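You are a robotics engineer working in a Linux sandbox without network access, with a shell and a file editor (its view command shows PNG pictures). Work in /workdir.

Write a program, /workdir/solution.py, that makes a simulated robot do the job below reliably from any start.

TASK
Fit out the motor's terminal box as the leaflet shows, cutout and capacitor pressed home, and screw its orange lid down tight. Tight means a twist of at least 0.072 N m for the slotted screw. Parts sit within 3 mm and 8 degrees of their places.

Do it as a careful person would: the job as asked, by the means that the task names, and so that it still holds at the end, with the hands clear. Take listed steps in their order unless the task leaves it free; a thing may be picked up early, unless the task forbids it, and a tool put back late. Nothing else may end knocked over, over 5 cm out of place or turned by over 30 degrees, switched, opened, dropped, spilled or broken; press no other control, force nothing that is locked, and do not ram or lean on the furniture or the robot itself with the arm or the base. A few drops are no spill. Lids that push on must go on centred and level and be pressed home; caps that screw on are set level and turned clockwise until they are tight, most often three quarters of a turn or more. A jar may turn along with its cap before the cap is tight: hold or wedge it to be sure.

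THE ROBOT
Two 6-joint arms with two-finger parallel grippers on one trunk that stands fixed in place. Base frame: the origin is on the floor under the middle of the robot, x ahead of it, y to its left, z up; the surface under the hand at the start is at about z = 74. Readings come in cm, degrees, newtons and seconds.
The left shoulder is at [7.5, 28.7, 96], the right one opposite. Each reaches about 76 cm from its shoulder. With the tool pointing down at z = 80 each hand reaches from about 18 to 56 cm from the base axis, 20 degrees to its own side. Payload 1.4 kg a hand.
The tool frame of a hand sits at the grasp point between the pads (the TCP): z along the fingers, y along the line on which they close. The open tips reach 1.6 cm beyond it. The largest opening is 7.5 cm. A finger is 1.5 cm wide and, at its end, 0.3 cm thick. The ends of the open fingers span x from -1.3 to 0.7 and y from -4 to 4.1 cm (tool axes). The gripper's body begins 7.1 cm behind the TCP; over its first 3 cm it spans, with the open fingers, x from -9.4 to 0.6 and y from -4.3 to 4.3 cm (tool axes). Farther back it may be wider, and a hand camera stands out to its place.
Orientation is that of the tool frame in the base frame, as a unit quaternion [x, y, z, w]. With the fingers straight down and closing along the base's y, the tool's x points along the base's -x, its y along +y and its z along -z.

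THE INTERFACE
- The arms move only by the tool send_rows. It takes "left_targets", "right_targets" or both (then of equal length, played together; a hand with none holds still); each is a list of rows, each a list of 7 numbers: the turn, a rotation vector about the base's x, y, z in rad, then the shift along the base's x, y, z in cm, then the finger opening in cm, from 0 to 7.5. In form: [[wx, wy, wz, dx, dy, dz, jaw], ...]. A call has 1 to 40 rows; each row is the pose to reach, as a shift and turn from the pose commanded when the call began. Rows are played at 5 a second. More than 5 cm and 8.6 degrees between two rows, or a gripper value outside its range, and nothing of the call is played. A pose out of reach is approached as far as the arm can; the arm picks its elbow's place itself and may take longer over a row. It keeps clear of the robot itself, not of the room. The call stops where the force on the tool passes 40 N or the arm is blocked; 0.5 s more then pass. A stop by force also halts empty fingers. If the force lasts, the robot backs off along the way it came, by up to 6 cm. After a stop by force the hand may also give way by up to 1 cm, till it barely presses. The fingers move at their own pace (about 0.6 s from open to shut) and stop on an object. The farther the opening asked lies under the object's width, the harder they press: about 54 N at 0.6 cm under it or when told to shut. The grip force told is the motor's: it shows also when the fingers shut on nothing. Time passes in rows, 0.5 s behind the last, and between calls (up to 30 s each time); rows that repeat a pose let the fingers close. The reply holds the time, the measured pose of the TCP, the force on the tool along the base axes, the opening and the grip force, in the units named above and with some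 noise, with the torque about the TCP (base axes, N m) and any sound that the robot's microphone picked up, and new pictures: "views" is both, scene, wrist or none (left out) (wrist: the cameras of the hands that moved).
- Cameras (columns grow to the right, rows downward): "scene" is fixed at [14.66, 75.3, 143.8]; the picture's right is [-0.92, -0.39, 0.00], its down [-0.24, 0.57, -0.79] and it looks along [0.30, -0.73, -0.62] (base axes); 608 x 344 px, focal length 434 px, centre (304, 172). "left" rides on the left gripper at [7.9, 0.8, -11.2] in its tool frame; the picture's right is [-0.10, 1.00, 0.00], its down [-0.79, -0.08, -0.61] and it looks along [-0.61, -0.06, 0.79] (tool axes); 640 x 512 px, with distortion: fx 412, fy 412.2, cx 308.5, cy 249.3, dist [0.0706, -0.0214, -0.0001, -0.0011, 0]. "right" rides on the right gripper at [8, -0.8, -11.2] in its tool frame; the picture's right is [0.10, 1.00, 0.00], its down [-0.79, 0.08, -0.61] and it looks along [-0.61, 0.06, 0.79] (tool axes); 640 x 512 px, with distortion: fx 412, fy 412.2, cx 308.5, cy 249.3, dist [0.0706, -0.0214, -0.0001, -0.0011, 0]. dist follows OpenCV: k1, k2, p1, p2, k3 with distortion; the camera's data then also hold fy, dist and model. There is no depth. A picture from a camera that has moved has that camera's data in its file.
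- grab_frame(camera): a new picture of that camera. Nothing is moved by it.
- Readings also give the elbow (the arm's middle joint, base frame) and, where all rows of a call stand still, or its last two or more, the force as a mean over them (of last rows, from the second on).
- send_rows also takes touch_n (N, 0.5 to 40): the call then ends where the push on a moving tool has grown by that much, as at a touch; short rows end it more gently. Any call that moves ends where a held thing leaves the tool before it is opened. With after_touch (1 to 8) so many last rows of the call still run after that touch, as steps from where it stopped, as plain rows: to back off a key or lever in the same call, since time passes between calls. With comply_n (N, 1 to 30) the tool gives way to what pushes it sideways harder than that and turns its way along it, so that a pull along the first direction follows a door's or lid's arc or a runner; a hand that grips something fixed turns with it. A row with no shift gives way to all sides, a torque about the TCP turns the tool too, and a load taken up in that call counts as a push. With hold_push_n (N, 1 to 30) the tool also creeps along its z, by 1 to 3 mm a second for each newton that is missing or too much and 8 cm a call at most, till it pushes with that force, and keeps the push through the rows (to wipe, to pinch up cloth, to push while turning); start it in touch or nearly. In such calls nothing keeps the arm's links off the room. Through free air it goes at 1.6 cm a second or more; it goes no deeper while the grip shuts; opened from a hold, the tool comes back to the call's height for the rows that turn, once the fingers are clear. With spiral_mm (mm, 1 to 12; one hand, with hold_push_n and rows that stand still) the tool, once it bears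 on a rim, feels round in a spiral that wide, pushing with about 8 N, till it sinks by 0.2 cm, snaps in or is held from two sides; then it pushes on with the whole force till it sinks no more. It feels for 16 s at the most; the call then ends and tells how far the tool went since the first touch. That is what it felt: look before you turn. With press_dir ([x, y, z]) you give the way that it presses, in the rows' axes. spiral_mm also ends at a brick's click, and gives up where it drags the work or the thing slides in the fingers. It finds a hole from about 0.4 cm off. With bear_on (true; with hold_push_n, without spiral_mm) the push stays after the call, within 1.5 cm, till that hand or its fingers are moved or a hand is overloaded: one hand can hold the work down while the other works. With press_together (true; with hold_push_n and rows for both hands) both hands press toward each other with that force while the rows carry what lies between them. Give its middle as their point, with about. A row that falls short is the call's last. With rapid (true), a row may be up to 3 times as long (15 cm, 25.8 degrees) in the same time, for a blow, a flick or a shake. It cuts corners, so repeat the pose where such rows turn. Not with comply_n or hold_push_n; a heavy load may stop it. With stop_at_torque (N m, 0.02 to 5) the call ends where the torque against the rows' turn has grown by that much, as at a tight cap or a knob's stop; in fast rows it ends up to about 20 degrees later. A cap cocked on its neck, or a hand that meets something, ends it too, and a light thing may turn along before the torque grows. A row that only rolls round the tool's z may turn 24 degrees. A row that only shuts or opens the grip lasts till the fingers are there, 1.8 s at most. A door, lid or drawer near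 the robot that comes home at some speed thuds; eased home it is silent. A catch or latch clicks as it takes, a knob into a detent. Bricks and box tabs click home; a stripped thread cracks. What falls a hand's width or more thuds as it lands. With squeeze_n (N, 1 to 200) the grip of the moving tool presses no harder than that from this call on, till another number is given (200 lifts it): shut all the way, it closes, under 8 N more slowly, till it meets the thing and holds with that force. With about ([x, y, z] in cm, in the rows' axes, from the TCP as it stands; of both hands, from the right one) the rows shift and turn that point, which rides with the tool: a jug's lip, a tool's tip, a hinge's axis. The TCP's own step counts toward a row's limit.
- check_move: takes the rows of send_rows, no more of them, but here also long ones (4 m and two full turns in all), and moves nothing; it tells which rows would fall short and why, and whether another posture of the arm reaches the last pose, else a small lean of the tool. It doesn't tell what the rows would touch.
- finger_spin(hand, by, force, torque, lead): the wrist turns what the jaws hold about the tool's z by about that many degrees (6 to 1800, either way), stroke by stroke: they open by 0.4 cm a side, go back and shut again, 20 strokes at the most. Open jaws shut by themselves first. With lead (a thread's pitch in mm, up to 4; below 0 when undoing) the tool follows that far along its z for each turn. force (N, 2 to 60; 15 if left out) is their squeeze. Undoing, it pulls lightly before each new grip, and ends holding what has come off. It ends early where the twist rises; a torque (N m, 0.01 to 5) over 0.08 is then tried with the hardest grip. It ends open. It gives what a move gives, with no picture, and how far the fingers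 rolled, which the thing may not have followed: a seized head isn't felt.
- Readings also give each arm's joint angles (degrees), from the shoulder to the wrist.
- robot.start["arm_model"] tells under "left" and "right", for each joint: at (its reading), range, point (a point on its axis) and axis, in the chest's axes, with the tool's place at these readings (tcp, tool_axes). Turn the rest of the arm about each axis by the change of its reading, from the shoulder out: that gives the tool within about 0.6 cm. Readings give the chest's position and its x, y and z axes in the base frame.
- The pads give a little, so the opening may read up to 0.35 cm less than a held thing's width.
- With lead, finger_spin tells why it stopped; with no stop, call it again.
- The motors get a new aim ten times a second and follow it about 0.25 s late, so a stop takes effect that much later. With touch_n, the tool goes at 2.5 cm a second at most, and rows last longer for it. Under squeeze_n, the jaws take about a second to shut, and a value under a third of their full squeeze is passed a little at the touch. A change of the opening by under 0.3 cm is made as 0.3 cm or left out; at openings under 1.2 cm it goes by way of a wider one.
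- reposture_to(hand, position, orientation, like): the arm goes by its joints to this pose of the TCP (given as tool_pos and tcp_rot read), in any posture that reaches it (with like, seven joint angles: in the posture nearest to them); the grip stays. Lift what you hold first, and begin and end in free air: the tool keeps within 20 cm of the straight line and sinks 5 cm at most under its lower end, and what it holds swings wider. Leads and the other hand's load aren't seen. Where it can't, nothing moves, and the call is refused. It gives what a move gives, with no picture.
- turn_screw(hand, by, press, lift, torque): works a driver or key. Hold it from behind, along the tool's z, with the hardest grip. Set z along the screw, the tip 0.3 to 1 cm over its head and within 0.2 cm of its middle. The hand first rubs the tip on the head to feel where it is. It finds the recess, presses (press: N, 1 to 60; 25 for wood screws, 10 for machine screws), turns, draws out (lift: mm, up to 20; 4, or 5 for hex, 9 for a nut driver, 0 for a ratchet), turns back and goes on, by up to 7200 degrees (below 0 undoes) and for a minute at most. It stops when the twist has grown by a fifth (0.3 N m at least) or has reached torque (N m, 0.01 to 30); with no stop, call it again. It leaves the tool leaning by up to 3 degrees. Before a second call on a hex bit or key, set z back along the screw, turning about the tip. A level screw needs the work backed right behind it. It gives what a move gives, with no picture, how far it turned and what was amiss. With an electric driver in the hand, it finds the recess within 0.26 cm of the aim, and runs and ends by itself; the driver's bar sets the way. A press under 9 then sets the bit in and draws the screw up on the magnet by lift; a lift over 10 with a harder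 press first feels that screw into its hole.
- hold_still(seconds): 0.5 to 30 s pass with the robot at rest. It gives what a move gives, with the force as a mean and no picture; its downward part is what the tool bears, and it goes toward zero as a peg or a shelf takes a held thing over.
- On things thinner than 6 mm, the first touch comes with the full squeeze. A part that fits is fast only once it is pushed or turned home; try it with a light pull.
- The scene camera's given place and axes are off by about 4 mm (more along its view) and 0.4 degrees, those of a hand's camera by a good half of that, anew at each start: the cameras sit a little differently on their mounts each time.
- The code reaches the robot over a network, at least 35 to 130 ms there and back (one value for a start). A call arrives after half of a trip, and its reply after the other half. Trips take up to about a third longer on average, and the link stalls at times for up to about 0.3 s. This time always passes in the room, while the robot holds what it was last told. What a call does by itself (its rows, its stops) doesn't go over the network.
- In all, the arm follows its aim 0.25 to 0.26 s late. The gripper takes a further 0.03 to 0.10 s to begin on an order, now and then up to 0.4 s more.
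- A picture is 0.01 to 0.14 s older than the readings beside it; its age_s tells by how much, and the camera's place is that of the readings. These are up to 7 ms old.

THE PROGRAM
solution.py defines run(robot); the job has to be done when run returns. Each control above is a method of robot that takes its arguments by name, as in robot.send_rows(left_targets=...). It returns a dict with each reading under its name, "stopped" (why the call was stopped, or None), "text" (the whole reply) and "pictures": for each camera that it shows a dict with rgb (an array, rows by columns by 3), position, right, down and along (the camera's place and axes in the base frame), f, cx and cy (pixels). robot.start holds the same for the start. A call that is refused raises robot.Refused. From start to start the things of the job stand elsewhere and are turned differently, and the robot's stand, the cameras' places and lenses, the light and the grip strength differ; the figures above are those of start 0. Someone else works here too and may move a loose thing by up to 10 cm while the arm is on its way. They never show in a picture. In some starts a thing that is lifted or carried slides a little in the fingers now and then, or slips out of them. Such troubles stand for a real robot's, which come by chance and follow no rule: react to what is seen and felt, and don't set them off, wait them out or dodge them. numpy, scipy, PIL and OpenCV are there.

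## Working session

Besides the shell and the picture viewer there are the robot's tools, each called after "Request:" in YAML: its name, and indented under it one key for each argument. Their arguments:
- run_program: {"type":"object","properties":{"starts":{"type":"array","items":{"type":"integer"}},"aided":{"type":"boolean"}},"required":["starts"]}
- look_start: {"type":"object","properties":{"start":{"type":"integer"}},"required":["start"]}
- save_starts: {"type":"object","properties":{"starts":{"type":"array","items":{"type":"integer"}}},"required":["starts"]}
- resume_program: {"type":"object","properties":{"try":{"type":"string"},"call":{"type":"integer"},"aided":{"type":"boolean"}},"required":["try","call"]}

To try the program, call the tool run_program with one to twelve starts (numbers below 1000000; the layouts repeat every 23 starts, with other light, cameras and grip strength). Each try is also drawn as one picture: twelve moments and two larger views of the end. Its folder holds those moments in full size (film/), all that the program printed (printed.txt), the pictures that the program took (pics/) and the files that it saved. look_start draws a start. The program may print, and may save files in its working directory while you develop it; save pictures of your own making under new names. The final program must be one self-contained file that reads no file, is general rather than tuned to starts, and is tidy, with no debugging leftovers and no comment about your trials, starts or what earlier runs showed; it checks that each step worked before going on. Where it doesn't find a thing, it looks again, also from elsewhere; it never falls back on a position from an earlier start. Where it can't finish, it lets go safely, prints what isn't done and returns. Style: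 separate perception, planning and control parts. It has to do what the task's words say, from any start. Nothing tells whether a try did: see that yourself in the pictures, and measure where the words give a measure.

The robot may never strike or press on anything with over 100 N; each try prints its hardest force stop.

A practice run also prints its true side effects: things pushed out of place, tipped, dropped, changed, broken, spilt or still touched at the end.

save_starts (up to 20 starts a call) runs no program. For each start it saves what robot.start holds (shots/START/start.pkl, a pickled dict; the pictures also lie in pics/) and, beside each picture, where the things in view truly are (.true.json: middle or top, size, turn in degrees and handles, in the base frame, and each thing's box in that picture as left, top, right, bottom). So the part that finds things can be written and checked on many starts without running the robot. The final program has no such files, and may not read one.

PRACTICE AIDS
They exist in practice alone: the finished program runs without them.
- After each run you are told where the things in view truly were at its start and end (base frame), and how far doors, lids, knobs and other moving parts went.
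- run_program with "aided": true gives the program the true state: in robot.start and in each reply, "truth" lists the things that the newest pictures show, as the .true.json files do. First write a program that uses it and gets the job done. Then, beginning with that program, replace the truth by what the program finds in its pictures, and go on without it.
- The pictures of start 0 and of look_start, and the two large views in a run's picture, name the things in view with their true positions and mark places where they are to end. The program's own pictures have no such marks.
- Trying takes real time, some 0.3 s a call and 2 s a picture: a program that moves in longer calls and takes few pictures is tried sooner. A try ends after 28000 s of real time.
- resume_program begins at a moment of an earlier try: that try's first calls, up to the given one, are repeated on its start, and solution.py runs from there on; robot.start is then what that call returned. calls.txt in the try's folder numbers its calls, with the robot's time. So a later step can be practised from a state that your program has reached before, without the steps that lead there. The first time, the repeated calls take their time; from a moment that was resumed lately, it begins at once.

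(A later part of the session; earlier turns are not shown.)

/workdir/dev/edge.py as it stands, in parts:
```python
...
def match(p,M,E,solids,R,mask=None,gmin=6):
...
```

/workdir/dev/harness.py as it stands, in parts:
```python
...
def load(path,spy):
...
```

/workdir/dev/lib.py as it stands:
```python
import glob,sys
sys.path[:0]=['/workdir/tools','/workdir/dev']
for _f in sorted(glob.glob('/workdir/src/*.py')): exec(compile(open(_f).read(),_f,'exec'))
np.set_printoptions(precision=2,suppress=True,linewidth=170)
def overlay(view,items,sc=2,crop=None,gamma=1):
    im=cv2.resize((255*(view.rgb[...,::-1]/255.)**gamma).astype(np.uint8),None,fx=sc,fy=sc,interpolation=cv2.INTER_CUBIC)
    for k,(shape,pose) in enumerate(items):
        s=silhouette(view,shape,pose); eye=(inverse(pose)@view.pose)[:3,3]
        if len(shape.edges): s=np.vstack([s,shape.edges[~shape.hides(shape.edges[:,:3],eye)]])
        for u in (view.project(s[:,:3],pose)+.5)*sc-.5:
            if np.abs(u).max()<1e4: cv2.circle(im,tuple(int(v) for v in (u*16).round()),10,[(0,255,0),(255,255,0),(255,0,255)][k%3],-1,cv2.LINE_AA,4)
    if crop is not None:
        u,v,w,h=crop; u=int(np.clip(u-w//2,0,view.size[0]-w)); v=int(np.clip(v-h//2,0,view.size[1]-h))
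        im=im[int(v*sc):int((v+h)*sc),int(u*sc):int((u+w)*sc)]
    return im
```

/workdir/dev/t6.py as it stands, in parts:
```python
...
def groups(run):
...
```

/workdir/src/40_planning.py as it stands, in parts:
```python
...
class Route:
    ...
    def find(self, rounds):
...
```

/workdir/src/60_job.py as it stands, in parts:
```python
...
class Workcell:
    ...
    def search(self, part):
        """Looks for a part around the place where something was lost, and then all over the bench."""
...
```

```bash
cd /workdir; cat > tools/ends.py <<'EOF'
import re,sys,glob
run=sys.argv[1]; n=int(sys.argv[2]); want=sys.argv[3:]
for p in sorted(glob.glob(f'/workdir/runs/{run}_*/log.txt')):
    st=p.split('/')[-2][-3:]
    t=open(p).read()
    parts=re.split(r'===== tighten the screw in hole (\d)',t)[1:]
    for h,body in zip(parts[::2],parts[1::2]):
        if want and f'{st}:{h}' not in want and st not in want: continue
        body=re.sub(r'\[\d+ t=[\d.]+\] TROUBLE.*\n','',body)
        body=re.sub(r'\s*\[\d+ t=[\d.]+\] stopped in row (\d+) \(\w+ hand\): the (torque|held)[^\n]*\n',lambda m:f' <{m[2][0]}{m[1]}> ',body)
        L=[l for l in body.split('\n') if ' hold ' in l]
        print(st,'hole',h,re.search(r'STROKES.*',body)[0],len(L))
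        for l in L[-n:]: print('   ',re.sub(r'\s+',' ',l)[:170])
EOF
python tools/ends.py 091 7 199 205:2 205:3 205:1 205:4 207 208 | head -130
```

```text
199 hole 1 STROKES ('right', 165, -45) 17
     651 hold [0.07 0.1 0.14] 0.76 0.850.12 -> (160, False, True) [(0.3, -4), (0.4, -77), (0.4, 17), (0.4, 179)]
     658 hold [0.06 0.1 0.12] 0.76 0.850.12 -> (160, False, True) [(0.3, -4), (0.4, -77), (0.4, 17), (0.4, 179)]
     665 hold [0.09 0.03 0.13] 0.76 0.850.12 -> (160, False, True) [(0.3, -4), (0.4, -77), (0.4, 17), (0.4, 179)]
     672 hold [0.09 0.01 0.1 ] 0.76 0.850.12 -> (160, False, True) [(0.3, -4), (0.4, -77), (0.4, 17), (0.4, 179)]
     679 hold [0.07 0.08 0.13] 0.76 0.85 <t7> 0.12 -> (30, True, True) [(0.3, -4), (0.4, -77), (0.4, 17), (0.4, 179)]
     687 hold [0.13 0.14 0.12] 0.76 0.86 <t2> 0.075 -> (0, True, True) [(-0.1, -85), (0.4, -77), (0.4, 17), (0.4, 179)]
     695 hold [0.22 0.04 0.06] 0.76 0.84 <t2> 0.075 -> (0, True, True) [(-0.1, -86), (0.4, -77), (0.4, 17), (0.4, 179)]
199 hole 4 STROKES ('left', 45, -45) 58
     1004 hold [ 0.01 -0.04 0.14] 0.76 0.820.12 -> (40, False, True) [(-0.1, -84), (0.4, -77), (0.4, 17), (-0.1, 50)]
     1009 hold [ 0.12 -0.18 0.15] 0.73 0.820.12 -> (40, False, True) [(-0.1, -84), (0.4, -77), (0.4, 17), (-0.1, 50)]
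     1014 hold [ 0.04 -0.04 0.11] 0.76 0.820.12 -> (40, False, True) [(-0.1, -84), (0.4, -77), (0.4, 17), (-0.1, 50)]
     1019 hold [ 0.16 -0.18 0.25] 0.7 0.82 <t7> <h3> 0.12 -> (0, False, False) [(-0.1, -84), (0.4, -77), (0.4, 17), (-0.1, 50)]
     1033 hold [-0.07 0.09 0.11] 0.76 0.80 <t3> 0.075 -> (5, True, True) [(-0.1, -84), (0.4, -77), (0.4, 17), (-0.1, 179)]
     1041 hold [0.02 0.05 0.08] 0.76 0.82 <t2> 0.075 -> (0, True, True) [(-0.1, -84), (0.4, -77), (0.4, 17), (-0.1, 179)]
     1049 hold [-0.1 0.09 0.15] 0.76 0.79 <t3> 0.075 -> (5, True, True) [(-0.1, -84), (0.4, -77), (0.4, 17), (-0.1, 176)]
199 hole 2 STROKES ('left', 165, -45) 44
     1389 hold [0.03 0.12 0.21] 0.7 0.76 <t4> <h3> 0.075 -> (0, False, False) [(-0.1, -83), (-0.1, -79), (0.4, 17)]
     1399 hold [-0.02 0.06 0.13] 0.73 0.76 <t4> <h3> 0.075 -> (0, False, False) [(-0.1, -83), (-0.1, -79), (0.4, 17)]
     1409 hold [-0.03 0.04 0.16] 0.73 0.80 <t5> 0.075 -> (15, True, True) [(-0.1, -83), (-0.1, -79), (0.4, 17)]
     1417 hold [0.02 0.1 0.17] 0.7 0.77 <t4> <h3> 0.075 -> (0, False, False) [(-0.1, -83), (-0.1, -79), (0.4, 17)]
     1427 hold [0.02 0.1 0.19] 0.7 0.78 <t4> <h3> 0.075 -> (0, False, False) [(-0.1, -83), (-0.1, -78), (0.4, 17)]
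     1437 hold [-0.05 0.05 0.14] 0.76 0.79 <t5> 0.075 -> (20, True, True) [(-0.1, -83), (-0.1, -78), (0.4, 17)]
     1445 hold [-0.02 0. 0.19] 0.76 0.83 <t2> 0.075 -> (0, True, True) [(-0.1, -83), (-0.1, -84), (0.4, 17)]
199 hole 3 STROKES ('right', 45, -45) 59
     1740 hold [ 0.12 -0.06 0.08] 0.73 0.900.12 -> (40, False, True) [(-0.1, -81), (-0.1, -77), (0.0, -92), (-0.1, 179)]
     1745 hold [ 0.14 -0.03 0.06] 0.76 0.900.12 -> (40, False, True) [(-0.1, -81), (-0.1, -77), (0.0, -92), (-0.1, 179)]
     1750 hold [ 0.11 -0.13 0.13] 0.7 0.90 <h3> 0.12 -> (0, False, False) [(-0.1, -81), (-0.1, -77), (0.0, -92), (-0.1, 179)]
     1760 hold [0.14 0.05 0.14] 0.76 0.78 <t6> 0.075 -> (20, True, True) [(-0.1, -80), (-0.1, -76), (-0.1, 40), (-0.1, -180)]
     1768 hold [0.14 0.19 0.16] 0.73 0.75 <t3> <h6> 0.075 -> (0, False, False) [(-0.1, -80), (-0.1, -76), (-0.1, 8), (-0.1, -180)]
     1778 hold [0.13 0. 0.11] 0.76 0.76 <t2> 0.075 -> (0, True, True) [(-0.1, -80), (-0.1, -76), (-0.1, 11), (-0.1, -180)]
     1786 hold [0.18 0.16 0.15] 0.73 0.77 <t3> 0.075 -> (10, True, True) [(-0.1, -80), (-0.1, -76), (-0.1, 2), (-0.1, -180)]
205 hole 1 STROKES ('right', 160, -45) 19
     896 hold [-0.03 0.09 0.13] 0.73 0.830.12 -> (155, False, True) [(0.4, -59), (0.3, 68), (0.4, -76), (0.4, 174)]
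     903 hold [-0.01 0.04 0.15] 0.76 0.830.12 -> (155, False, True) [(0.4, -59), (0.3, 68), (0.4, -76), (0.4, 174)]
     910 hold [-0.03 0.05 0.12] 0.76 0.83 <t11> 0.12 -> (45, True, True) [(0.4, -59), (0.3, 68), (0.4, -76), (0.4, 174)]
     918 hold [0.08 0.12 0.09] 0.73 0.77 <t3> <h4> 0.075 -> (0, False, False) [(0.4, -59), (-0.1, 12), (0.4, -76), (0.4, 174)]
     928 hold [0.07 0.1 0.1 ] 0.76 0.76 <t2> 0.075 -> (0, True, True) [(0.4, -59), (-0.1, 12), (0.4, -76), (0.4, 174)]
     936 hold [ 0.13 -0. 0.12] 0.76 0.76 <t2> 0.075 -> (0, True, True) [(0.4, -59), (-0.1, 11), (0.4, -76), (0.4, 174)]
     944 hold [0.06 0.05 0.11] 0.76 0.74 <t2> 0.075 -> (0, True, True) [(0.4, -59), (-0.1, 8), (0.4, -76), (0.4, 174)]
205 hole 4 STROKES ('left', 45, -45) 62
     1241 hold [ 0.03 -0.02 0.09] 0.76 0.790.12 -> (40, False, True) [(0.4, -59), (-0.1, 9), (0.4, -76), (0.4, 67)]
     1246 hold [0.05 0.03 0.11] 0.76 0.790.12 -> (40, False, True) [(0.4, -59), (-0.1, 9), (0.4, -76), (0.4, 67)]
     1251 hold [ 0.05 -0.06 0.14] 0.73 0.79 <h3> 0.12 -> (0, False, False) [(0.4, -59), (-0.1, 9), (0.4, -76), (0.4, 67)]
     1259 hold [ 0.12 -0.06 0.14] 0.73 0.82 <t3> <h4> 0.075 -> (0, False, False) [(0.4, -59), (-0.1, 15), (0.4, -76), (-0.1, 171)]
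     1269 hold [0.06 0.02 0.11] 0.76 0.82 <t2> 0.075 -> (0, True, True) [(0.4, -59), (-0.1, 15), (0.4, -76), (-0.1, 170)]
     1277 hold [ 0.01 -0.01 0.15] 0.76 0.82 <t2> 0.075 -> (0, True, True) [(0.4, -59), (-0.1, 15), (0.4, -76), (-0.1, 170)]
     1285 hold [0.01 0.03 0.16] 0.76 0.81 <t3> 0.075 -> (5, True, True) [(0.4, -59), (-0.1, 15), (0.4, -76), (-0.1, 170)]
205 hole 2 STROKES ('left', 180, -40) 16
     1370 hold [-0.06 0.13 0.15] 0.76 0.790.12 -> (175, False, True) [(0.3, -42), (-0.1, 15), (0.4, -76)]
     1377 hold [-0.06 0.14 0.13] 0.76 0.790.12 -> (175, False, True) [(0.3, -42), (-0.1, 15), (0.4, -76)]
     1384 hold [-0.02 0.2 0.12] 0.73 0.790.12 -> (175, False, True) [(0.3, -42), (-0.1, 15), (0.4, -76)]
     1392 hold [0.01 0.26 0.11] 0.67 0.83 <h8> 0.12 -> (0, False, False) [(-0.1, -40), (-0.1, 15), (0.4, -76)]
     1402 hold [-0.06 0.17 0.14] 0.76 0.83 <t2> 0.075 -> (0, True, True) [(-0.1, -78), (-0.1, 15), (0.4, -76)]
     1410 hold [-0.03 0.13 0.15] 0.76 0.83 <t2> 0.075 -> (0, True, True) [(-0.1, -81), (-0.1, 15), (0.4, -76)]
     1418 hold [-0.07 0.08 0.14] 0.76 0.84 <t2> 0.075 -> (0, True, True) [(-0.1, -83), (-0.1, 15), (0.4, -76)]
205 hole 3 STROKES ('right', 50, -50) 52
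     1694 hold [0.14 0.07 0.18] 0.76 0.730.12 -> (45, False, True) [(-0.1, -78), (-0.1, 18), (-0.1, 69), (-0.1, 173)]
     1704 hold [0.12 0.05 0.12] 0.76 0.770.12 -> (45, False, True) [(-0.1, -77), (-0.1, 18), (-0.1, 24), (-0.1, 173)]
     1710 hold [ 0.11 -0.08 0.13] 0.76 0.740.12 -> (45, False, True) [(-0.1, -77), (-0.1, 18), (-0.1, -22), (-0.1, 173)]
     1715 hold [ 0.16 -0.03 0.12] 0.76 0.74 <t4> 0.12 -> (15, True, True) [(-0.1, -77), (-0.1, 18), (-0.1, -22), (-0.1, 173)]
     1729 hold [0.11 0.17 0.12] 0.73 0.73 <t2> <h7> 0.075 -> (0, False, False) [(-0.1, -77), (-0.1, 19), (-0.1, -83), (-0.1, 173)]
     1739 hold [0.1 0.02 0.12] 0.76 0.74 <t3> 0.075 -> (5, True, True) [(-0.1, -77), (-0.1, 19), (-0.1, -81), (-0.1, 173)]
     1747 hold [0.13 0.17 0.1 ] 0.76 0.73 <t3> 0.075 -> (0, True, True) [(-0.1, -77), (-0.1, 19), (-0.1, -82), (-0.1, 173)]
207 hole 1 STROKES ('right', 140, -45) 19
     734 hold [-0.07 0.06 0.07] 0.76 0.880.12 -> (135, False, True) [(0.4, -68), (0.4, -178), (0.1, 174)]
     741 hold [-0.04 -0.02 0.06] 0.76 0.880.12 -> (135, False, True) [(0.4, -68), (0.4, -178), (0.1, 174)]
     748 hold [-0.06 -0.01 0.09] 0.74 0.880.12 -> (135, False, True) [(0.4, -68), (0.4, -178), (0.1, 174)]
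     755 hold [-0.07 0.05 0.05] 0.76 0.880.12 -> (135, False, True) [(0.4, -68), (0.4, -178), (0.1, 174)]
     762 hold [-0.07 0.03 0.06] 0.74 0.88 <t9> 0.12 -> (40, True, True) [(0.4, -68), (0.4, -178), (0.1, 174)]
     770 hold [0.06 0. 0.05] 0.76 0.87 <t2> 0.075 -> (0, True, True) [(0.4, -68), (0.4, -178), (-0.1, -96)]
     778 hold [0.02 0.02 0.09] 0.76 0.86 <t2> 0.075 -> (0, True, True) [(0.4, -68), (0.4, -178), (-0.1, -98)]
207 hole 4 STROKES ('left', 50, -19) 51
     1033 hold [-0.01 0.11 0.11] 0.77 1.000.12 -> (45, False, True) [(0.4, -68), (0.4, -66), (-0.1, -97)]
     1038 hold [-0.1 0.05 0.06] 0.76 1.000.12 -> (45, False, True) [(0.4, -68), (0.4, -66), (-0.1, -97)]
     1043 hold [-0.11 0.07 0.07] 0.76 1.000.12 -> (45, False, True) [(0.4, -68), (0.4, -66), (-0.1, -97)]
     1048 hold [-0.02 0.06 0.07] 0.76 1.000.12 -> (45, False, True) [(0.4, -68), (0.4, -66), (-0.1, -97)]
     1053 hold [-0.09 0.02 0.04] 0.77 1.00 <t6> 0.12 -> (20, True, True) [(0.4, -68), (0.4, -66), (-0.1, -97)]
     1061 hold [-0.15 0.04 0.06] 0.77 1.00 <t2> 0.075 -> (0, True, True) [(0.4, -68), (0.4, -66), (-0.1, -96)]
     1069 hold [-0.1 0. 0.06] 0.77 1.00 <t2> 0.075 -> (0, True, True) [(0.4, -68), (0.4, -66), (-0.1, -96)]
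207 hole 2 STROKES ('left', 180, -45) 16
     1152 hold [0.02 0. 0.06] 0.76 0.950.12 -> (175, False, True) [(0.4, -68), (0.3, 121), (-0.1, -96)]
     1159 hold [-0.01 -0.07 0.09] 0.76 0.950.12 -> (175, False, True) [(0.4, -68), (0.3, 121), (-0.1, -96)]
     1166 hold [0.03 0.03 0.08] 0.76 0.950.12 -> (175, False, True) [(0.4, -68), (0.3, 121), (-0.1, -96)]
     1173 hold [-0.01 -0.02 0.07] 0.76 0.95 <t11> 0.12 -> (50, True, True) [(0.4, -68), (0.3, 121), (-0.1, -96)]
     1181 hold [-0. 0.05 0.15] 0.74 0.87 <t2> 0.075 -> (0, True, True) [(0.4, -68), (-0.1, -88), (-0.1, -96)]
     1189 hold [0.01 0.02 0.12] 0.74 0.89 <t2> 0.075 -> (0, True, True) [(0.4, -68), (-0.1, -88), (-0.1, -96)]
     1197 hold [-0.06 -0.03 0.14] 0.76 0.90 <t2> 0.075 -> (0, True, True) [(0.4, -68), (-0.1, -89), (-0.1, -96)]
207 hole 3 STROKES ('right', 50, -50) 51
     1464 hold [0.03 0.14 0.1 ] 0.76 0.800.12 -> (45, False, True) [(0.0, -160), (-0.1, -180), (-0.1, -85), (-0.1, -93)]
     1472 hold [-0.03 0.07 0.15] 0.77 0.800.12 -> (45, False, True) [(-0.1, 65), (-0.1, -180), (-0.1, -85), (-0.1, -92)]
     1478 hold [0.04 0.03 0.14] 0.74 0.780.12 -> (45, False, True) [(-0.1, 21), (-0.1, -180), (-0.1, -85), (-0.1, -92)]
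     1484 hold [-0.05 -0.02 0.14] 0.76 0.780.12 -> (45, False, True) [(-0.1, -24), (-0.1, -179), (-0.1, -85), (-0.1, -92)]
     1489 hold [ 0. -0.04 0.13] 0.76 0.78 <t2> 0.12 -> (0, True, True) [(-0.1, -24), (-0.1, -179), (-0.1, -85), (-0.1, -92)]
     1501 hold [-0. 0.1 0.12] 0.74 0.78 <t2> 0.075 -> (0, True, True) [(-0.1, -72), (-0.1, -179), (-0.1, -85), (-0.1, -92)]
     1509 hold [-0.02 -0.02 0.08] 0.77 0.75 <t2> 0.075 -> (0, True, True) [(-0.1, -80), (-0.1, -179), (-0.1, -85), (-0.1, -92)]
208 hole 1 STROKES ('right', 180, -45) 16
     654 hold [0.03 0.01 0.13] 0.76 0.910.12 -> (175, False, True) [(0.4, 16), (0.3, -132), (0.4, -104)]
     661 hold [ 0.06 -0.04 0.11] 0.77 0.910.12 -> (175, False, True) [(0.4, 16), (0.3, -132), (0.4, -104)]
     668 hold [ 0.08 -0.03 0.13] 0.77 0.910.12 -> (175, False, True) [(0.4, 16), (0.3, -132), (0.4, -104)]
     675 hold [ 0.05 -0.05 0.12] 0.77 0.91 <t10> 0.12 -> (45, True, True) [(0.4, 16), (0.3, -132), (0.4, -104)]
     683 hold [0.05 0.03 0.12] 0.76 0.86 <t2> 0.075 -> (0, True, True) [(0.4, 16), (-0.1, 25), (0.4, -104)]
     691 hold [ 0.04 -0.02 0.14] 0.76 0.82 <t2> 0.075 -> (0, True, True) [(0.4, 16), (-0.1, 26), (0.4, -104)]
     699 hold [0.06 0.03 0.1 ] 0.76 0.82 <t2> 0.075 -> (0, True, True) [(0.4, 16), (-0.1, 26), (0.4, -104)]
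208 hole 4 STROKES ('left', 40, -45) 68
     1030 hold [ 0.02 -0.06 0.01] 0.76 0.800.12 -> (35, False, True) [(-0.1, 27), (0.2, -105), (0.4, -77)]
     1035 hold [ 0.02 -0.06 0.04] 0.77 0.800.12 -> (35, False, True) [(-0.1, 27), (0.2, -105), (0.4, -77)]
     1040 hold [-0.01 -0.02 0.03] 0.77 0.800.12 -> (35, False, True) [(-0.1, 27), (0.2, -105), (0.4, -77)]
     1045 hold [ 0.02 -0.09 0.07] 0.76 0.800.12 -> (35, False, True) [(-0.1, 27), (0.2, -105), (0.4, -77)]
     1050 hold [-0. -0.05 0.02] 0.76 0.80 <t4> 0.12 -> (15, True, True) [(-0.1, 27), (0.2, -105), (0.4, -77)]
     1058 hold [-0.02 -0.18 0.07] 0.76 0.76 <t3> 0.075 -> (5, True, True) [(-0.1, 31), (-0.1, -130), (0.4, -77)]
     1066 hold [-0.09 -0.01 0.06] 0.76 0.80 <t3> 0.075 -> (5, True, True) [(-0.1, 31), (-0.1, -131), (0.4, -77)]
208 hole 2 STROKES ('left', 160, -45) 18
     1167 hold [-0.05 0.08 0.02] 0.77 0.870.12 -> (155, False, True) [(-0.1, 31), (-0.1, -131), (0.1, 18)]
     1174 hold [0.01 0.11 0.03] 0.77 0.870.12 -> (155, False, True) [(-0.1, 31), (-0.1, -131), (0.1, 18)]
     1181 hold [-0.02 0.11 0.01] 0.76 0.870.12 -> (155, False, True) [(-0.1, 31), (-0.1, -131), (0.1, 18)]
     1188 hold [0.05 0.15 0.01] 0.74 0.87 <t13> 0.12 -> (55, True, True) [(-0.1, 31), (-0.1, -131), (0.1, 18)]
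     1196 hold [-0.18 -0.02 0.02] 0.76 0.80 <t2> 0.075 -> (0, True, True) [(-0.1, 31), (-0.1, -131), (-0.1, -92)]
     1204 hold [-0.1 -0.01 0.07] 0.77 0.79 <t3> 0.075 -> (5, True, True) [(-0.1, 31), (-0.1, -131), (-0.1, -92)]
     1212 hold [-0.07 0.06 0.03] 0.77 0.79 <t2> 0.075 -> (0, True, True) [(-0.1, 31), (-0.1, -131), (-0.1, -92)]
208 hole 3 STROKES ('right', 55, -45) 49
     1450 hold [0.08 0.01 0.13] 0.76 0.830.12 -> (50, False, True) [(0.0, -161), (-0.1, 33), (-0.1, -129), (-0.1, -90)]
     1455 hold [ 0.06 -0. 0.11] 0.76 0.830.12 -> (50, False, True) [(0.0, -161), (-0.1, 33), (-0.1, -129), (-0.1, -90)]
     1460 hold [0.08 0.03 0.13] 0.76 0.830.12 -> (50, False, True) [(0.0, -161), (-0.1, 33), (-0.1, -129), (-0.1, -90)]
     1465 hold [0.1 0.06 0.15] 0.74 0.83 <t9> <h4> 0.12 -> (0, False, False) [(0.0, -161), (-0.1, 33), (-0.1, -129), (-0.1, -90)]
     1477 hold [ 0.08 -0.05 0.17] 0.76 0.77 <t3> 0.075 -> (0, True, True) [(-0.1, -6), (-0.1, 33), (-0.1, -128), (-0.1, -89)]
     1485 hold [0.04 0.02 0.19] 0.76 0.78 <t2> 0.075 -> (0, True, True) [(-0.1, -11), (-0.1, 33), (-0.1, -128), (-0.1, -89)]
     1493 hold [0.09 0.05 0.14] 0.76 0.75 <t2> 0.075 -> (0, True, True) [(-0.1, -13), (-0.1, 33), (-0.1, -128), (-0.1, -88)]
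```

```bash
cd /workdir; grep -n "def truth" -A14 dev/tracer.py; grep -n "class Spy" -A60 dev/harness.py | head -90
```

```text
7:def truth(part):
8-    m=[t for t in S.c.truth if 'motor' in t['name']][0]; B=frame(rz(m['yaw']+90),[*m['centre'][:2],88.6])@shift(0,.9,0)
9-    return [(*apply(inverse(B),[t['centre']])[0].round(1).tolist(),t['tilt'],wrap(t['yaw']-m['yaw'])) for t in S.spy.true(KEY[part]) if t['centre'][2]>80]
10-def after(owner,name,fn):
11-    f=getattr(owner,name)
12-    def g(*a,**k):
13-        r=f(*a,**k); fn(r,*a,**k); return r
14-    setattr(owner,name,g)
15-def keep(r,h): S.view=r
16-after(Hand,'look',keep)
17-def on_sight(r,A):
18-    v=S.view; f=fit_held(v,A.load.part,A.load.grip,A.site.screens())
19-    if S.verbose: print(f'  {S.spy.n} aim',getattr(S,'aim',0),'off',A.offset(),f'site {A.site.fit.share:.2f} part {f.share:.2f}',(inverse(v.tool)@f.pose)[[0,2],3],*sorted(truth(A.load.part),key=lambda t:np.linalg.norm(np.array(t[:2])-A.seat[:2,3]))[:1])
20-    if S.pics: save_overlay(f'{S.spy.n}_{KEY[A.load.part]}',v,[(A.site.shape,A.site.pose),(A.load.part.shape,v.tool@A.load.grip)],(v.tool@A.load.grip)[:3,3],200,2)
21-after(Approach,'sight',on_sight)
--
38:def truth(part):
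39-    m=[t for t in [*getattr(S.c,'truth',[]),*S.spy.all.values()] if 'motor' in t['name']][-1]; B=frame(rz(m['yaw']+90),[*m['centre'][:2],88.6])@shift(0,.9,0)
40-    return [(*apply(inverse(B),[t['centre']])[0].round(1).tolist(),t['tilt'],wrap(t['yaw']-m['yaw'])) for t in S.spy.true(KEY[part]) if t['centre'][2]>80]
41-_truth=truth
42:def truth(part):
43-    try: return _truth(part)
44-    except IndexError: return []
3:class Spy:
4-    """wraps the robot: counts calls, logs replies, keeps the truth"""
5-    cap=4400
6-    def __init__(s,robot,n=0):
7-        s.r=robot; s.start=robot.start; s.n=n; s.log=[]; s.Refused=robot.Refused; s.truth=robot.start.get('truth'); s.t=robot.start.get('time',0); s.last=robot.start; s.tag=''; s.all={}
8-    def __getattr__(s,k):
9-        f=getattr(s.r,k)
10-        def call(**kw):
11-            if s.t>Spy.cap: raise TimeoutError(f'cap at {s.t}')
12-            r=f(**kw); s.n+=1
13-            if r.get('pictures') and 'truth' in r: s.truth=r['truth']; s.all.update({(t['name'],tuple(np.round(t['centre']))):t for t in s.truth})
14-            s.t=r.get('time',s.t); s.last=r
15-            extra=note(r)
16-            if extra and k!='grab_frame': print(f'  [{s.n} t={s.t}] {extra[:260]}')
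17-            q={a:b for a,b in r.items() if a not in ('pictures','truth')}
18-            s.log.append((s.n,k,kw,q,s.tag))
19-            return r
20-        return call
21-    def save(s): pickle.dump(s.log,open('spy.pkl','wb'))
22-    def true(s,name): return [t for t in s.truth or [] if name in t['name']]
23-def note(r):
24-    return ' | '.join(l for l in r['text'].split('\n') if l.strip() and not any(l.startswith(p) for p in ('time:','left_','right_','chest','stops so far','left joints','right joints')))
25-BYNAME={p.name:p for p in PARTS}
26-class P(pickle.Pickler):
27-    def persistent_id(s,o): return 'robot' if isinstance(o,Spy) else o.name if isinstance(o,Part) else None
28-def dump(obj,spy,name):
29-    with open(f'{name}.ck','wb') as f: P(f).dump((spy.n,obj))
30-    print(f'CHECKPOINT {name} call {spy.n} t={spy.t}')
31-def load(path,spy):
32-    class U(pickle.Unpickler):
33-        def persistent_load(s,i): return spy if i=='robot' else BYNAME[i]
34-    n,obj=U(open(path,'rb')).load()
35-    if spy: spy.n=n
36-    for k,v in dict(lid_slip=0.0,astray=False,impostors=[]).items(): obj.__dict__.setdefault(k,v)
37-    for h in obj.hands.values(): h.__dict__.setdefault('misses',[])
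38-    obj.__dict__.setdefault('raked',[])
39-    cl=getattr(obj,'clutter',None)
40-    if cl is not None and 'known' in cl.__dict__: cl.explained={MOTOR: cl.__dict__.pop('known')}
41-    if cl is not None: cl.explained=dict(zip([MOTOR,*list(cl.explained)[1:]],cl.explained.values()))
42-    return obj
43-def spylog(run):
44-    L=pickle.load(open(f'/workdir/runs/{run}/spy.pkl','rb'))
45-    for e in L:
46-        for p in e[3].get('pictures',{}).values(): p['rgb']=cv2.imdecode(p['rgb'],1)
47-    return L
48-def save_overlay(name,view,items,centre=None,size=200,sc=3):
49-    crop=None if centre is None else (*view.project(np.array([centre]))[0],size,size)
50-    cv2.imwrite(f'{name}.jpg',overlay(view,items,sc if crop else 1,crop,.65))
51-def true_box(spy):
52-    m=spy.true('motor')[0]; return frame(rz(m['yaw']+90),[*m['centre'][:2],88.6])@shift(0,.9,0)
53-def resume(robot,path):
54-    spy=Spy(robot); c=load(path,spy)
55-    for h in c.hands.values(): h.take(spy.start)
56-    return spy,c
57-def checkpoints():
58-    import glob,re
59-    out=[]
60-    for p in sorted(glob.glob('/workdir/runs/*/printed.txt')+glob.glob('/workdir/runs/*/log.txt'),reverse=True):
61-        if int(p.split('/')[-2][:3])>=53:
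62-            for name,n,t in re.findall(r'CHECKPOINT (\S+) call (\d+) t=([\d.]+)',open(p).read()):
63-                if os.path.exists(os.path.dirname(p)+'/'+name+'.ck'): out.append((p.split('/')[-2],name,int(n),float(t)))
```

```bash
cd /workdir; cat > tools/creep.py <<'EOF'
import re,sys,glob,pickle,numpy as np
for run in sys.argv[1:]:
  for p in sorted(glob.glob(f'/workdir/runs/{run}_*/log.txt')):
    t=open(p).read()
    L=pickle.load(open(p.replace('log.txt','spy.pkl'),'rb')); T={e[0]:e[3].get('time') for e in L}
    hist={}; stand={}
    for line in t[t.find('===== set screw 1'):].split('\n'):
        m=re.match(r'\[(\d+) t=',line)
        if not m or not ('head' in line or 'seated' in line): continue
        for q in re.finditer(r'\((-?\d+\.\d), (-?\d+\.\d), (-?\d+\.\d), (\d+), (-?\d+)\.0\)',line):
            x,y,z,tilt,yaw=map(float,q.groups()); k=(int(np.sign(x)),int(np.sign(y)))
            if tilt: continue
            if z==0.4: stand[k]=yaw
            if z==-0.1 and k in stand: hist.setdefault(k,[]).append((int(T[int(m[1])] or T[int(m[1])-1]),int((stand[k]-yaw+180)%360-180)))
    print(p.split('/')[-2][-3:],' | '.join(f'{k}: '+' '.join(f'{a-h[0][0]}s:{b}' for a,b in h) for k,h in hist.items()))
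EOF
python tools/creep.py 091
```

```text
197 (-1, -1): 0s:35 737s:34 1122s:33 1770s:32 | (1, 1): 0s:16 385s:16 1033s:15 | (-1, 1): 0s:29 648s:29 | (1, -1): 0s:17
198 (-1, -1): 0s:51 1393s:49 | (1, 1): 0s:21 4s:21 481s:21 935s:20 944s:20 950s:20 1006s:20 | (-1, 1): 0s:14 | (1, -1): 0s:21 9s:21 15s:21 71s:22
199 (-1, -1): 0s:32 718s:28 1477s:27 2185s:24 | (1, 1): 0s:2 1467s:-1 | (-1, 1): 0s:2 708s:-1 | (1, -1): 0s:15
200 (-1, -1): 0s:26 | (1, 1): 0s:9 912s:9 | (-1, 1): 0s:13 | (1, -1): 0s:18
201 (-1, -1): 0s:8 17s:8 689s:5 1114s:4 1130s:4 1822s:3 | (1, 1): 0s:24 1133s:22 | (-1, 1): 0s:13 16s:13 708s:12 | (1, -1): 0s:14
202 (-1, -1): 0s:19 445s:18 831s:17 1266s:17 | (1, 1): 0s:19 821s:19 | (-1, 1): 0s:14 435s:13 | (1, -1): 0s:22
203 (-1, -1): 0s:14 675s:8 1147s:8 1338s:8 1585s:7 2527s:5 | (1, 1): 0s:20 1852s:15 | (-1, 1): 0s:29 191s:28 438s:28 1380s:24 | (1, -1): 0s:9
204 (-1, -1): 0s:19 658s:16 1042s:15 1057s:15 1743s:13 | (1, 1): 0s:12 384s:12 399s:12 1085s:10 | (-1, 1): 0s:12 15s:12 701s:9 | (1, -1): 0s:33
205 (-1, -1): 0s:13 752s:6 1125s:6 1843s:2 | (1, 1): 0s:4 373s:4 1091s:1 | (-1, 1): 0s:23 718s:18 | (1, -1): 0s:6
206 (-1, -1): 0s:12 | (1, 1): 0s:6 853s:5 | (-1, 1): 0s:16 | (1, -1): 0s:10
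207 (-1, -1): 0s:32 16s:32 622s:30 988s:30 1661s:26 | (1, 1): 0s:4 366s:4 1039s:1 | (-1, 1): 0s:23 673s:18 | (1, -1): 0s:13
208 (-1, -1): 0s:9 781s:4 1185s:4 1806s:2 | (1, 1): 0s:28 404s:27 1025s:24 | (-1, 1): 0s:15 621s:11 | (1, -1): 0s:29
```

```bash
cd /workdir; cat > tools/overrun.py <<'EOF'
import re,sys,glob,pickle,numpy as np
from scipy.spatial.transform import Rotation as R
run=sys.argv[1]
for st in sys.argv[2:]:
    p=f'/workdir/runs/{run}_start{st}/'
    L=pickle.load(open(p+'spy.pkl','rb')); t=open(p+'log.txt').read()
    marks={int(a):h for a,h in re.findall(r'\[(\d+) t=\d+\] ===== tighten the screw in hole (\d)',t)}
    free=[]
    for i,(n,k,kw,r,_) in enumerate(L):
        if n in marks: print(st,'hole',marks[n])
        if 'stop_at_torque' not in kw: continue
        h='left' if 'left_targets' in kw else 'right'
        def rot(a,b): return np.degrees((R.from_quat(b[h+'_tcp_rot'])*R.from_quat(a[h+'_tcp_rot']).inv()).as_rotvec()[2])
        r0=L[i-1][3]
        if not r['stopped']:
            free.append(r[h+'_wrist_torque'][2]); continue
        if 'torque' not in r['stopped']: continue
        j=i+2
        q=L[j][3]; rows=L[j][2].get(h+'_targets')
        if not rows: continue
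        print(f'  {n} lim {kw["stop_at_torque"]:.3f} free {np.mean(free[-3:]):+.2f} | start {r0[h+"_wrist_torque"][2]:+.2f} stop at {rot(r0,r):.0f} tq {r[h+"_wrist_torque"][2]:+.2f} o {r[h+"_opening"]:.2f}| over cmd {np.degrees(rows[-1][2]):.0f} got {rot(L[j-1][3],q):.0f} tq {q[h+"_wrist_torque"][2]:+.2f} o {q[h+"_opening"]:.2f} F {q[h+"_gripper_force"]}',"LEFT" if q['stopped'] else '')
EOF
python tools/overrun.py 091 199 205 207 197 | cut -c1-150
```

```text
199 hole 1
  680 lim 0.120 free +0.00 | start +0.02 stop at -28 tq -0.02 o 0.76| over cmd -27 got -26 tq +0.06 o 0.76 F 55.6 
  688 lim 0.075 free +0.00 | start +0.07 stop at -1 tq +0.08 o 0.76| over cmd -24 got -23 tq +0.04 o 0.76 F 56.2 
  696 lim 0.075 free +0.00 | start +0.01 stop at -1 tq -0.04 o 0.76| over cmd -24 got -24 tq +0.08 o 0.76 F 56.0 
199 hole 4
  1020 lim 0.120 free +0.04 | start +0.04 stop at -31 tq +0.00 o 0.67| over cmd -8 got -8 tq -0.01 o 0.00 F 37.7 LEFT
  1034 lim 0.075 free +0.04 | start +0.00 stop at -6 tq -0.05 o 0.76| over cmd -19 got -18 tq +0.02 o 0.70 F 56.1 
  1042 lim 0.075 free +0.04 | start +0.03 stop at -2 tq -0.04 o 0.76| over cmd -18 got -17 tq +0.04 o 0.73 F 55.6 
  1050 lim 0.075 free +0.04 | start +0.01 stop at -4 tq -0.10 o 0.76| over cmd -20 got -20 tq +0.07 o 0.73 F 55.9 
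199 hole 2
  1187 lim 0.075 free +0.03 | start +0.01 stop at -2 tq -0.05 o 0.76| over cmd -24 got -23 tq +0.02 o 0.70 F 55.8 
  1195 lim 0.075 free +0.03 | start +0.03 stop at -1 tq -0.02 o 0.73| over cmd -24 got -24 tq +0.03 o 0.70 F 56.4 
  1203 lim 0.075 free +0.03 | start -0.03 stop at -19 tq -0.03 o 0.70| over cmd -27 got -17 tq -0.02 o 0.00 F 43.1 LEFT
  1213 lim 0.075 free +0.03 | start -0.02 stop at -18 tq -0.03 o 0.67| over cmd -23 got -17 tq -0.01 o 0.00 F 43.0 LEFT
  1223 lim 0.075 free +0.03 | start +0.04 stop at -16 tq +0.00 o 0.67| over cmd -15 got -14 tq -0.03 o 0.00 F 42.8 LEFT
  1233 lim 0.075 free +0.03 | start +0.00 stop at -13 tq -0.02 o 0.70| over cmd -8 got -7 tq +0.04 o 0.00 F 24.0 
  1249 lim 0.120 free +0.03 | start -0.03 stop at -30 tq +0.04 o 0.67| over cmd -25 got -14 tq +0.02 o 0.00 F 42.9 LEFT
  1259 lim 0.075 free +0.03 | start -0.02 stop at -2 tq -0.02 o 0.76| over cmd -18 got -18 tq +0.03 o 0.70 F 55.8 
  1267 lim 0.075 free +0.03 | start -0.02 stop at -1 tq -0.05 o 0.73| over cmd -19 got -19 tq +0.04 o 0.70 F 56.0 
  1275 lim 0.075 free +0.03 | start -0.04 stop at -20 tq +0.04 o 0.67| over cmd -21 got -15 tq +0.02 o 0.00 F 42.7 LEFT
  1285 lim 0.075 free +0.03 | start +0.02 stop at -2 tq -0.06 o 0.73| over cmd -13 got -13 tq +0.10 o 0.70 F 55.9 
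  1293 lim 0.075 free +0.03 | start +0.00 stop at -16 tq -0.04 o 0.67| over cmd -14 got -13 tq +0.01 o 0.00 F 43.4 LEFT
  1308 lim 0.075 free +0.03 | start +0.00 stop at -21 tq -0.04 o 0.67| over cmd -10 got -9 tq +0.01 o 0.00 F 42.9 LEFT
  1318 lim 0.075 free +0.03 | start +0.01 stop at -23 tq -0.05 o 0.70| over cmd -12 got -12 tq +0.01 o 0.00 F 42.5 LEFT
  1336 lim 0.075 free +0.03 | start +0.02 stop at -21 tq +0.01 o 0.70| over cmd -10 got -9 tq +0.10 o 0.67 F 56.2 
  1344 lim 0.075 free +0.03 | start +0.01 stop at -20 tq -0.02 o 0.67| over cmd -10 got -9 tq +0.01 o 0.00 F 42.9 LEFT
  1354 lim 0.075 free +0.03 | start +0.04 stop at -2 tq -0.04 o 0.73| over cmd -8 got -8 tq -0.05 o 0.70 F 56.4 
  1362 lim 0.075 free +0.03 | start -0.03 stop at -17 tq +0.00 o 0.67| over cmd -9 got -8 tq +0.04 o 0.00 F 43.5 LEFT
  1372 lim 0.075 free +0.03 | start -0.04 stop at -16 tq -0.01 o 0.70| over cmd -10 got -9 tq +0.01 o 0.00 F 43.1 LEFT
  1382 lim 0.075 free +0.03 | start +0.00 stop at -17 tq -0.03 o 0.70| over cmd -8 got -8 tq -0.02 o 0.64 F 56.2 
  1390 lim 0.075 free +0.03 | start -0.01 stop at -14 tq -0.06 o 0.67| over cmd -12 got -11 tq +0.00 o 0.00 F 42.5 LEFT
  1400 lim 0.075 free +0.03 | start -0.02 stop at -16 tq -0.04 o 0.67| over cmd -10 got -9 tq +0.04 o 0.00 F 43.4 LEFT
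  1410 lim 0.075 free +0.03 | start +0.01 stop at -17 tq +0.00 o 0.67| over cmd -8 got -8 tq +0.03 o 0.62 F 56.1 
  1418 lim 0.075 free +0.03 | start -0.04 stop at -15 tq -0.11 o 0.67| over cmd -10 got -9 tq -0.01 o 0.00 F 42.9 LEFT
  1428 lim 0.075 free +0.03 | start -0.02 stop at -15 tq -0.02 o 0.67| over cmd -11 got -10 tq +0.02 o 0.00 F 42.8 LEFT
  1438 lim 0.075 free +0.03 | start -0.01 stop at -22 tq +0.01 o 0.70| over cmd -9 got -8 tq +0.07 o 0.67 F 55.8 
  1446 lim 0.075 free +0.03 | start +0.05 stop at -2 tq -0.05 o 0.73| over cmd -8 got -8 tq -0.07 o 0.67 F 55.7 
199 hole 3
  1761 lim 0.075 free +0.05 | start +0.03 stop at -23 tq -0.04 o 0.76| over cmd -18 got -17 tq +0.02 o 0.76 F 55.8 
  1769 lim 0.075 free +0.05 | start -0.01 stop at -3 tq -0.04 o 0.73| over cmd -27 got -26 tq -0.02 o 0.00 F 43.1 LEFT
  1779 lim 0.075 free +0.05 | start +0.04 stop at -2 tq -0.05 o 0.76| over cmd -18 got -17 tq +0.20 o 0.73 F 55.8 
  1787 lim 0.075 free +0.05 | start +0.00 stop at -8 tq -0.03 o 0.73| over cmd -22 got -21 tq +0.08 o 0.70 F 55.6 
205 hole 1
  911 lim 0.120 free +0.02 | start +0.04 stop at -45 tq -0.08 o 0.76| over cmd -26 got -26 tq -0.02 o 0.73 F 51.8 
  919 lim 0.075 free +0.02 | start +0.01 stop at -6 tq +0.06 o 0.70| over cmd -25 got -11 tq -0.02 o 0.00 F 38.2 LEFT
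  929 lim 0.075 free +0.02 | start +0.04 stop at -0 tq +0.05 o 0.76| over cmd -20 got -19 tq +0.00 o 0.73 F 51.8 
  937 lim 0.075 free +0.02 | start +0.06 stop at -1 tq -0.02 o 0.76| over cmd -19 got -18 tq +0.05 o 0.73 F 52.0 
  945 lim 0.075 free +0.02 | start +0.02 stop at -1 tq -0.02 o 0.76| over cmd -20 got -19 tq +0.04 o 0.73 F 51.9 
205 hole 4
  1260 lim 0.075 free +0.05 | start +0.03 stop at -3 tq +0.03 o 0.70| over cmd -27 got -12 tq +0.01 o 0.00 F 40.2 LEFT
  1270 lim 0.075 free +0.05 | start -0.02 stop at -1 tq +0.02 o 0.76| over cmd -18 got -18 tq +0.08 o 0.76 F 52.1 
  1278 lim 0.075 free +0.05 | start +0.02 stop at -2 tq -0.03 o 0.76| over cmd -18 got -17 tq +0.05 o 0.76 F 51.8 
  1286 lim 0.075 free +0.05 | start +0.02 stop at -3 tq -0.01 o 0.76| over cmd -22 got -21 tq +0.03 o 0.73 F 51.7 
205 hole 2
  1403 lim 0.075 free +0.03 | start +0.01 stop at -2 tq -0.03 o 0.76| over cmd -22 got -22 tq +0.05 o 0.67 F 51.9 
  1411 lim 0.075 free +0.03 | start -0.01 stop at -2 tq -0.01 o 0.76| over cmd -23 got -23 tq +0.05 o 0.70 F 51.9 
  1419 lim 0.075 free +0.03 | start +0.00 stop at -2 tq +0.01 o 0.76| over cmd -23 got -23 tq +0.00 o 0.70 F 51.6 
205 hole 3
  1716 lim 0.120 free +0.03 | start -0.01 stop at -15 tq -0.03 o 0.76| over cmd -25 got -25 tq +0.03 o 0.73 F 52.0 
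  1730 lim 0.075 free +0.03 | start -0.01 stop at -1 tq -0.01 o 0.70| over cmd -24 got -24 tq -0.02 o 0.00 F 36.3 LEFT
  1740 lim 0.075 free +0.03 | start -0.04 stop at -3 tq -0.03 o 0.76| over cmd -22 got -21 tq +0.12 o 0.73 F 51.6 
  1748 lim 0.075 free +0.03 | start +0.01 stop at -2 tq -0.05 o 0.76| over cmd -19 got -18 tq +0.09 o 0.73 F 52.1 
207 hole 1
  763 lim 0.120 free +0.02 | start -0.02 stop at -39 tq -0.02 o 0.74| over cmd -26 got -25 tq +0.12 o 0.76 F 54.0 
  771 lim 0.075 free +0.02 | start -0.02 stop at -1 tq -0.04 o 0.76| over cmd -24 got -23 tq +0.07 o 0.77 F 53.8 
  779 lim 0.075 free +0.02 | start -0.03 stop at -3 tq -0.05 o 0.77| over cmd -22 got -22 tq +0.12 o 0.76 F 53.8 
207 hole 4
  1054 lim 0.120 free +0.03 | start -0.02 stop at -22 tq -0.01 o 0.77| over cmd -23 got -22 tq +0.16 o 0.77 F 54.4 
  1062 lim 0.075 free +0.03 | start +0.00 stop at -1 tq +0.00 o 0.77| over cmd -24 got -23 tq +0.16 o 0.74 F 54.4 
  1070 lim 0.075 free +0.03 | start +0.03 stop at -1 tq -0.04 o 0.77| over cmd -24 got -23 tq +0.06 o 0.74 F 54.5 
207 hole 2
  1174 lim 0.120 free +0.02 | start +0.01 stop at -50 tq +0.02 o 0.76| over cmd -27 got -27 tq +0.09 o 0.74 F 54.2 
  1182 lim 0.075 free +0.02 | start -0.03 stop at -1 tq +0.02 o 0.74| over cmd -25 got -25 tq -0.05 o 0.70 F 52.8 
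  1190 lim 0.075 free +0.02 | start +0.02 stop at -1 tq -0.03 o 0.74| over cmd -25 got -24 tq +0.02 o 0.74 F 54.0 
  1198 lim 0.075 free +0.02 | start +0.03 stop at -1 tq -0.03 o 0.76| over cmd -25 got -24 tq +0.14 o 0.77 F 54.3 
207 hole 3
  1490 lim 0.120 free +0.03 | start +0.03 stop at -2 tq -0.01 o 0.76| over cmd -23 got -23 tq +0.04 o 0.77 F 54.1 
  1502 lim 0.075 free +0.03 | start -0.03 stop at -1 tq +0.00 o 0.74| over cmd -24 got -24 tq +0.13 o 0.74 F 54.0 
  1510 lim 0.075 free +0.03 | start -0.03 stop at -1 tq -0.02 o 0.76| over cmd -24 got -23 tq +0.12 o 0.76 F 53.6 
197 hole 1
  826 lim 0.075 free +0.01 | start +0.01 stop at -1 tq -0.03 o 0.78| over cmd -24 got -25 tq -0.01 o 0.73 F 55.5 
  834 lim 0.075 free +0.01 | start +0.03 stop at -1 tq +0.02 o 0.73| over cmd -24 got -15 tq +0.02 o 0.00 F 39.9 LEFT
  844 lim 0.075 free +0.01 | start +0.03 stop at -2 tq +0.01 o 0.76| over cmd -18 got -18 tq +0.09 o 0.78 F 54.8 
  852 lim 0.075 free +0.01 | start +0.01 stop at -1 tq -0.08 o 0.76| over cmd -19 got -19 tq +0.17 o 0.76 F 55.1 
197 hole 4
  1172 lim 0.075 free +0.02 | start +0.08 stop at -2 tq +0.01 o 0.76| over cmd -23 got -22 tq +0.12 o 0.76 F 54.3 
  1180 lim 0.075 free +0.02 | start -0.01 stop at -3 tq -0.08 o 0.76| over cmd -26 got -26 tq +0.18 o 0.76 F 55.0 
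  1188 lim 0.075 free +0.02 | start -0.08 stop at -5 tq -0.04 o 0.69| over cmd -24 got -21 tq +0.01 o 0.00 F 42.5 LEFT
  1198 lim 0.075 free +0.02 | start -0.04 stop at -5 tq -0.06 o 0.69| over cmd -19 got -19 tq +0.00 o 0.00 F 42.6 LEFT
  1208 lim 0.075 free +0.02 | start -0.01 stop at -5 tq -0.02 o 0.69| over cmd -14 got -15 tq +0.00 o 0.00 F 42.4 LEFT
  1218 lim 0.075 free +0.02 | start -0.02 stop at -3 tq -0.02 o 0.73| over cmd -11 got -10 tq +0.15 o 0.76 F 54.8 
  1226 lim 0.075 free +0.02 | start -0.02 stop at -4 tq -0.07 o 0.69| over cmd -11 got -11 tq +0.12 o 0.65 F 54.7 
197 hole 2
  1335 lim 0.120 free +0.00 | start -0.02 stop at -56 tq +0.02 o 0.73| over cmd -26 got -26 tq +0.11 o 0.73 F 54.8 
  1343 lim 0.075 free +0.00 | start +0.01 stop at -1 tq -0.01 o 0.76| over cmd -25 got -25 tq +0.09 o 0.73 F 55.3 
  1351 lim 0.075 free +0.00 | start +0.02 stop at -1 tq -0.04 o 0.76| over cmd -25 got -24 tq +0.10 o 0.76 F 54.8 
  1359 lim 0.075 free +0.00 | start -0.01 stop at -1 tq +0.00 o 0.76| over cmd -25 got -25 tq +0.07 o 0.71 F 55.0 
197 hole 3
  1592 lim 0.120 free +0.02 | start +0.01 stop at -19 tq +0.04 o 0.73| over cmd -26 got -26 tq +0.04 o 0.78 F 54.8 
  1606 lim 0.075 free +0.02 | start -0.02 stop at -1 tq -0.01 o 0.76| over cmd -24 got -23 tq +0.12 o 0.76 F 54.7 
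  1614 lim 0.075 free +0.02 | start -0.02 stop at -1 tq -0.01 o 0.76| over cmd -24 got -23 tq +0.18 o 0.73 F 54.9 
```

```bash
cd /workdir; grep -n "def plan_strokes" -B8 -A45 src/40_planning.py; sed -n 1385,1420p runs/091_start199/calls.txt | tr '\n' ';'; sed -n 270,304p src/70_fitting.py
```

```text
667-        cost = lean_cost(tools) + space.strain(postures + give) + 3 * np.linalg.norm(give, axis=1)
668-        for height in (0.3, 3.0):
669-            cost += space.work_cost(shift(z=height) @ tools, opening)
670-        options.append((cost.min(), space.name, tools[cost.argmin()]))
671-    cost, name, tool = min(options, key=first)
672-    return (name, tool) if np.isfinite(cost) else None
673-
674-
675:def plan_strokes(spaces, hole):
676-    """The arm and the tool's poses for the longest clockwise turn of a screw's head; None if it is too short."""
677-    yaws, options = np.arange(720, 0, -STROKE_STEP), [(10, None)]
678-    for space in spaces:
679-        for tilt in range(-70, 46, 5):
680-            tools = frame(rz(yaws), hole) @ fingertips(tilt)
681-            cost = sum(space.work_cost(shift(z=z) @ tools[:72], STROKE_OPENING, 0.1) for z in (0.3, STROKE_LIFT))
682-            smooth = np.abs(np.diff(space.arm.solve(tools), axis=0, prepend=0)).max(1) < 0.3
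683-            runs, count = ndimage.label(np.tile(np.isfinite(cost), 2) & smooth)
684-            for run in (np.flatnonzero(runs == k + 1)[:40] for k in range(count)):
685-                merit = STROKE_STEP * (len(run) - 1) / (1 + 0.02 * cost[run % 72].mean() + 0.1 * (tilt > 0) + 0.03 * max(-45 - tilt, 0))
686-                options.append((merit, (space.name, tools[run])))
687-    return max(options, key=first)[1]
688-
689-
690-class Doubt:
691-    """Guesses at how far a held part truly is from where the pictures put it, which is least sure along the line
692-    of sight. Each touch-down that is stopped makes some of them less likely."""
693-
694-    def __init__(self, sight, spread, farther, rng, count=4000):
695-        along = 0.11 * rng.standard_t(3, (count, 1))
696-        along = farther + spread * np.where(np.abs(along) < 0.58, along, 0)
697-        self.errors = spread * rng.normal(0, 0.04, (count, 3)) + along * sight
698-        self.sight, self.weights, self.rng = sight, np.full(count, 1 / count), rng
699-
700-    def seen_to_move(self, by):
701-        """The part has slid by this much, or it only seems so."""
702-        count = len(self.errors)
703-        along = self.rng.normal(0, np.linalg.norm(by) / 2, (count, 1))
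704-        self.errors += along * self.sight - self.rng.uniform(0, 1, (count, 1)) * by
705-
706-    def stopped_at(self, offset, ledges):
707-        truly = offset + self.errors
708-        aside = np.linalg.norm(truly[:, :2], axis=1)
709-        chance = 0.004 + 0.08 * ((truly[:, 2] < max(ledges)) & (aside < 0.2))
710-        for height, (inner, outer) in ledges.items():
711-            over = (0.15 + ramp(aside - inner, -0.045, 0.045)) * (1 - ramp(aside - outer, 0, 0.1))
712-            chance += over * np.exp(-0.5 * ((truly[:, 2] - height) / 0.06) ** 2)
713-        self.weights *= chance
714-        self.weights /= self.weights.sum()
715-
716-    def chance_below(self, height, level):
717-        return self.weights @ (height + self.errors[:, 2] < level)
718-
719-    def aim(self):
720-        """The seeming offset at which the part most likely is right over its seat."""
1385 2781.5 s send_rows;1386 2783.5 s send_rows;1387 2787.1 s send_rows;1388 2787.2 s grab_frame;1389 2788.8 s send_rows;1390 2790.5 s send_rows;1391 2791.3 s reposture_to;1392 2792.9 s send_rows;1393 2793.6 s reposture_to;1394 2794.8 s send_rows;1395 2795.8 s send_rows;1396 2797.8 s send_rows;1397 2801.3 s send_rows;1398 2801.4 s grab_frame;1399 2803.0 s send_rows;1400 2804.7 s send_rows;1401 2805.4 s reposture_to;1402 2806.9 s send_rows;1403 2807.7 s reposture_to;1404 2808.9 s send_rows;1405 2809.9 s send_rows;1406 2811.8 s send_rows;1407 2815.4 s send_rows;1408 2815.5 s grab_frame;1409 2817.2 s send_rows;1410 2819.4 s send_rows;1411 2820.2 s reposture_to;1412 2821.4 s send_rows;1413 2822.3 s send_rows;1414 2824.3 s send_rows;1415 2827.9 s send_rows;1416 2828.0 s grab_frame;1417 2829.5 s send_rows;1418 2831.1 s send_rows;1419 2831.8 s reposture_to;1420 2833.5 s send_rows;        self.site, self.hand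, self.tools = site, site.hand, tools
        self.commands, self.sure, self.press, self.overrun = None, 0, STROKE_PRESS, 5

    def miss(self):
        """How far the fingertips are from where a stroke begins."""
        return (apply(self.hand.pose, [TIP_Z * Z]) - apply(self.site.pose @ self.tools[0], [TIP_Z * Z]))[0]

    def take_hold(self):
        """Comes down around the head and shuts the fingers on it; the camera checks the first landings."""
        hand = self.hand
        for count in range(8):
            hand.dip(self.commands[0], STROKE_LIFT, -self.press)
            if self.sure < 2 or np.linalg.norm(self.miss()[:2]) > 0.15:
                self.site.sight()
                miss = self.miss()
                self.commands[:, :2, 3] -= (0.8 if count == self.sure == 0 else 0.5) * miss[:2]
                self.commands[:, 2, 3] = (self.site.pose @ self.tools)[:, 2, 3]
                self.sure = self.sure + 1 if np.linalg.norm(miss[:2]) < 0.12 else 0
                if np.linalg.norm(miss[:2]) > 0.2:
                    continue
                if miss[2] > 0.25 and self.press < 0.6:
                    self.press += 0.1
            hand.set_jaw(0)
            if 0.6 < hand.opening < 1.1:
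                return
            self.sure = 0
            self.let_go(0)
        raise Trouble("a screw's head cannot be gripped")

    def let_go(self, step):
        """Opens the fingers at a step of the stroke. Shut ones rise first, lest they wedge between head and hood."""
        if self.hand.opening < 0.6:
            self.hand.follow([self.hand.arm.solve(shift(z=STROKE_LIFT) @ self.commands[step])] * 3)
        self.hand.set_jaw(STROKE_OPENING)
```

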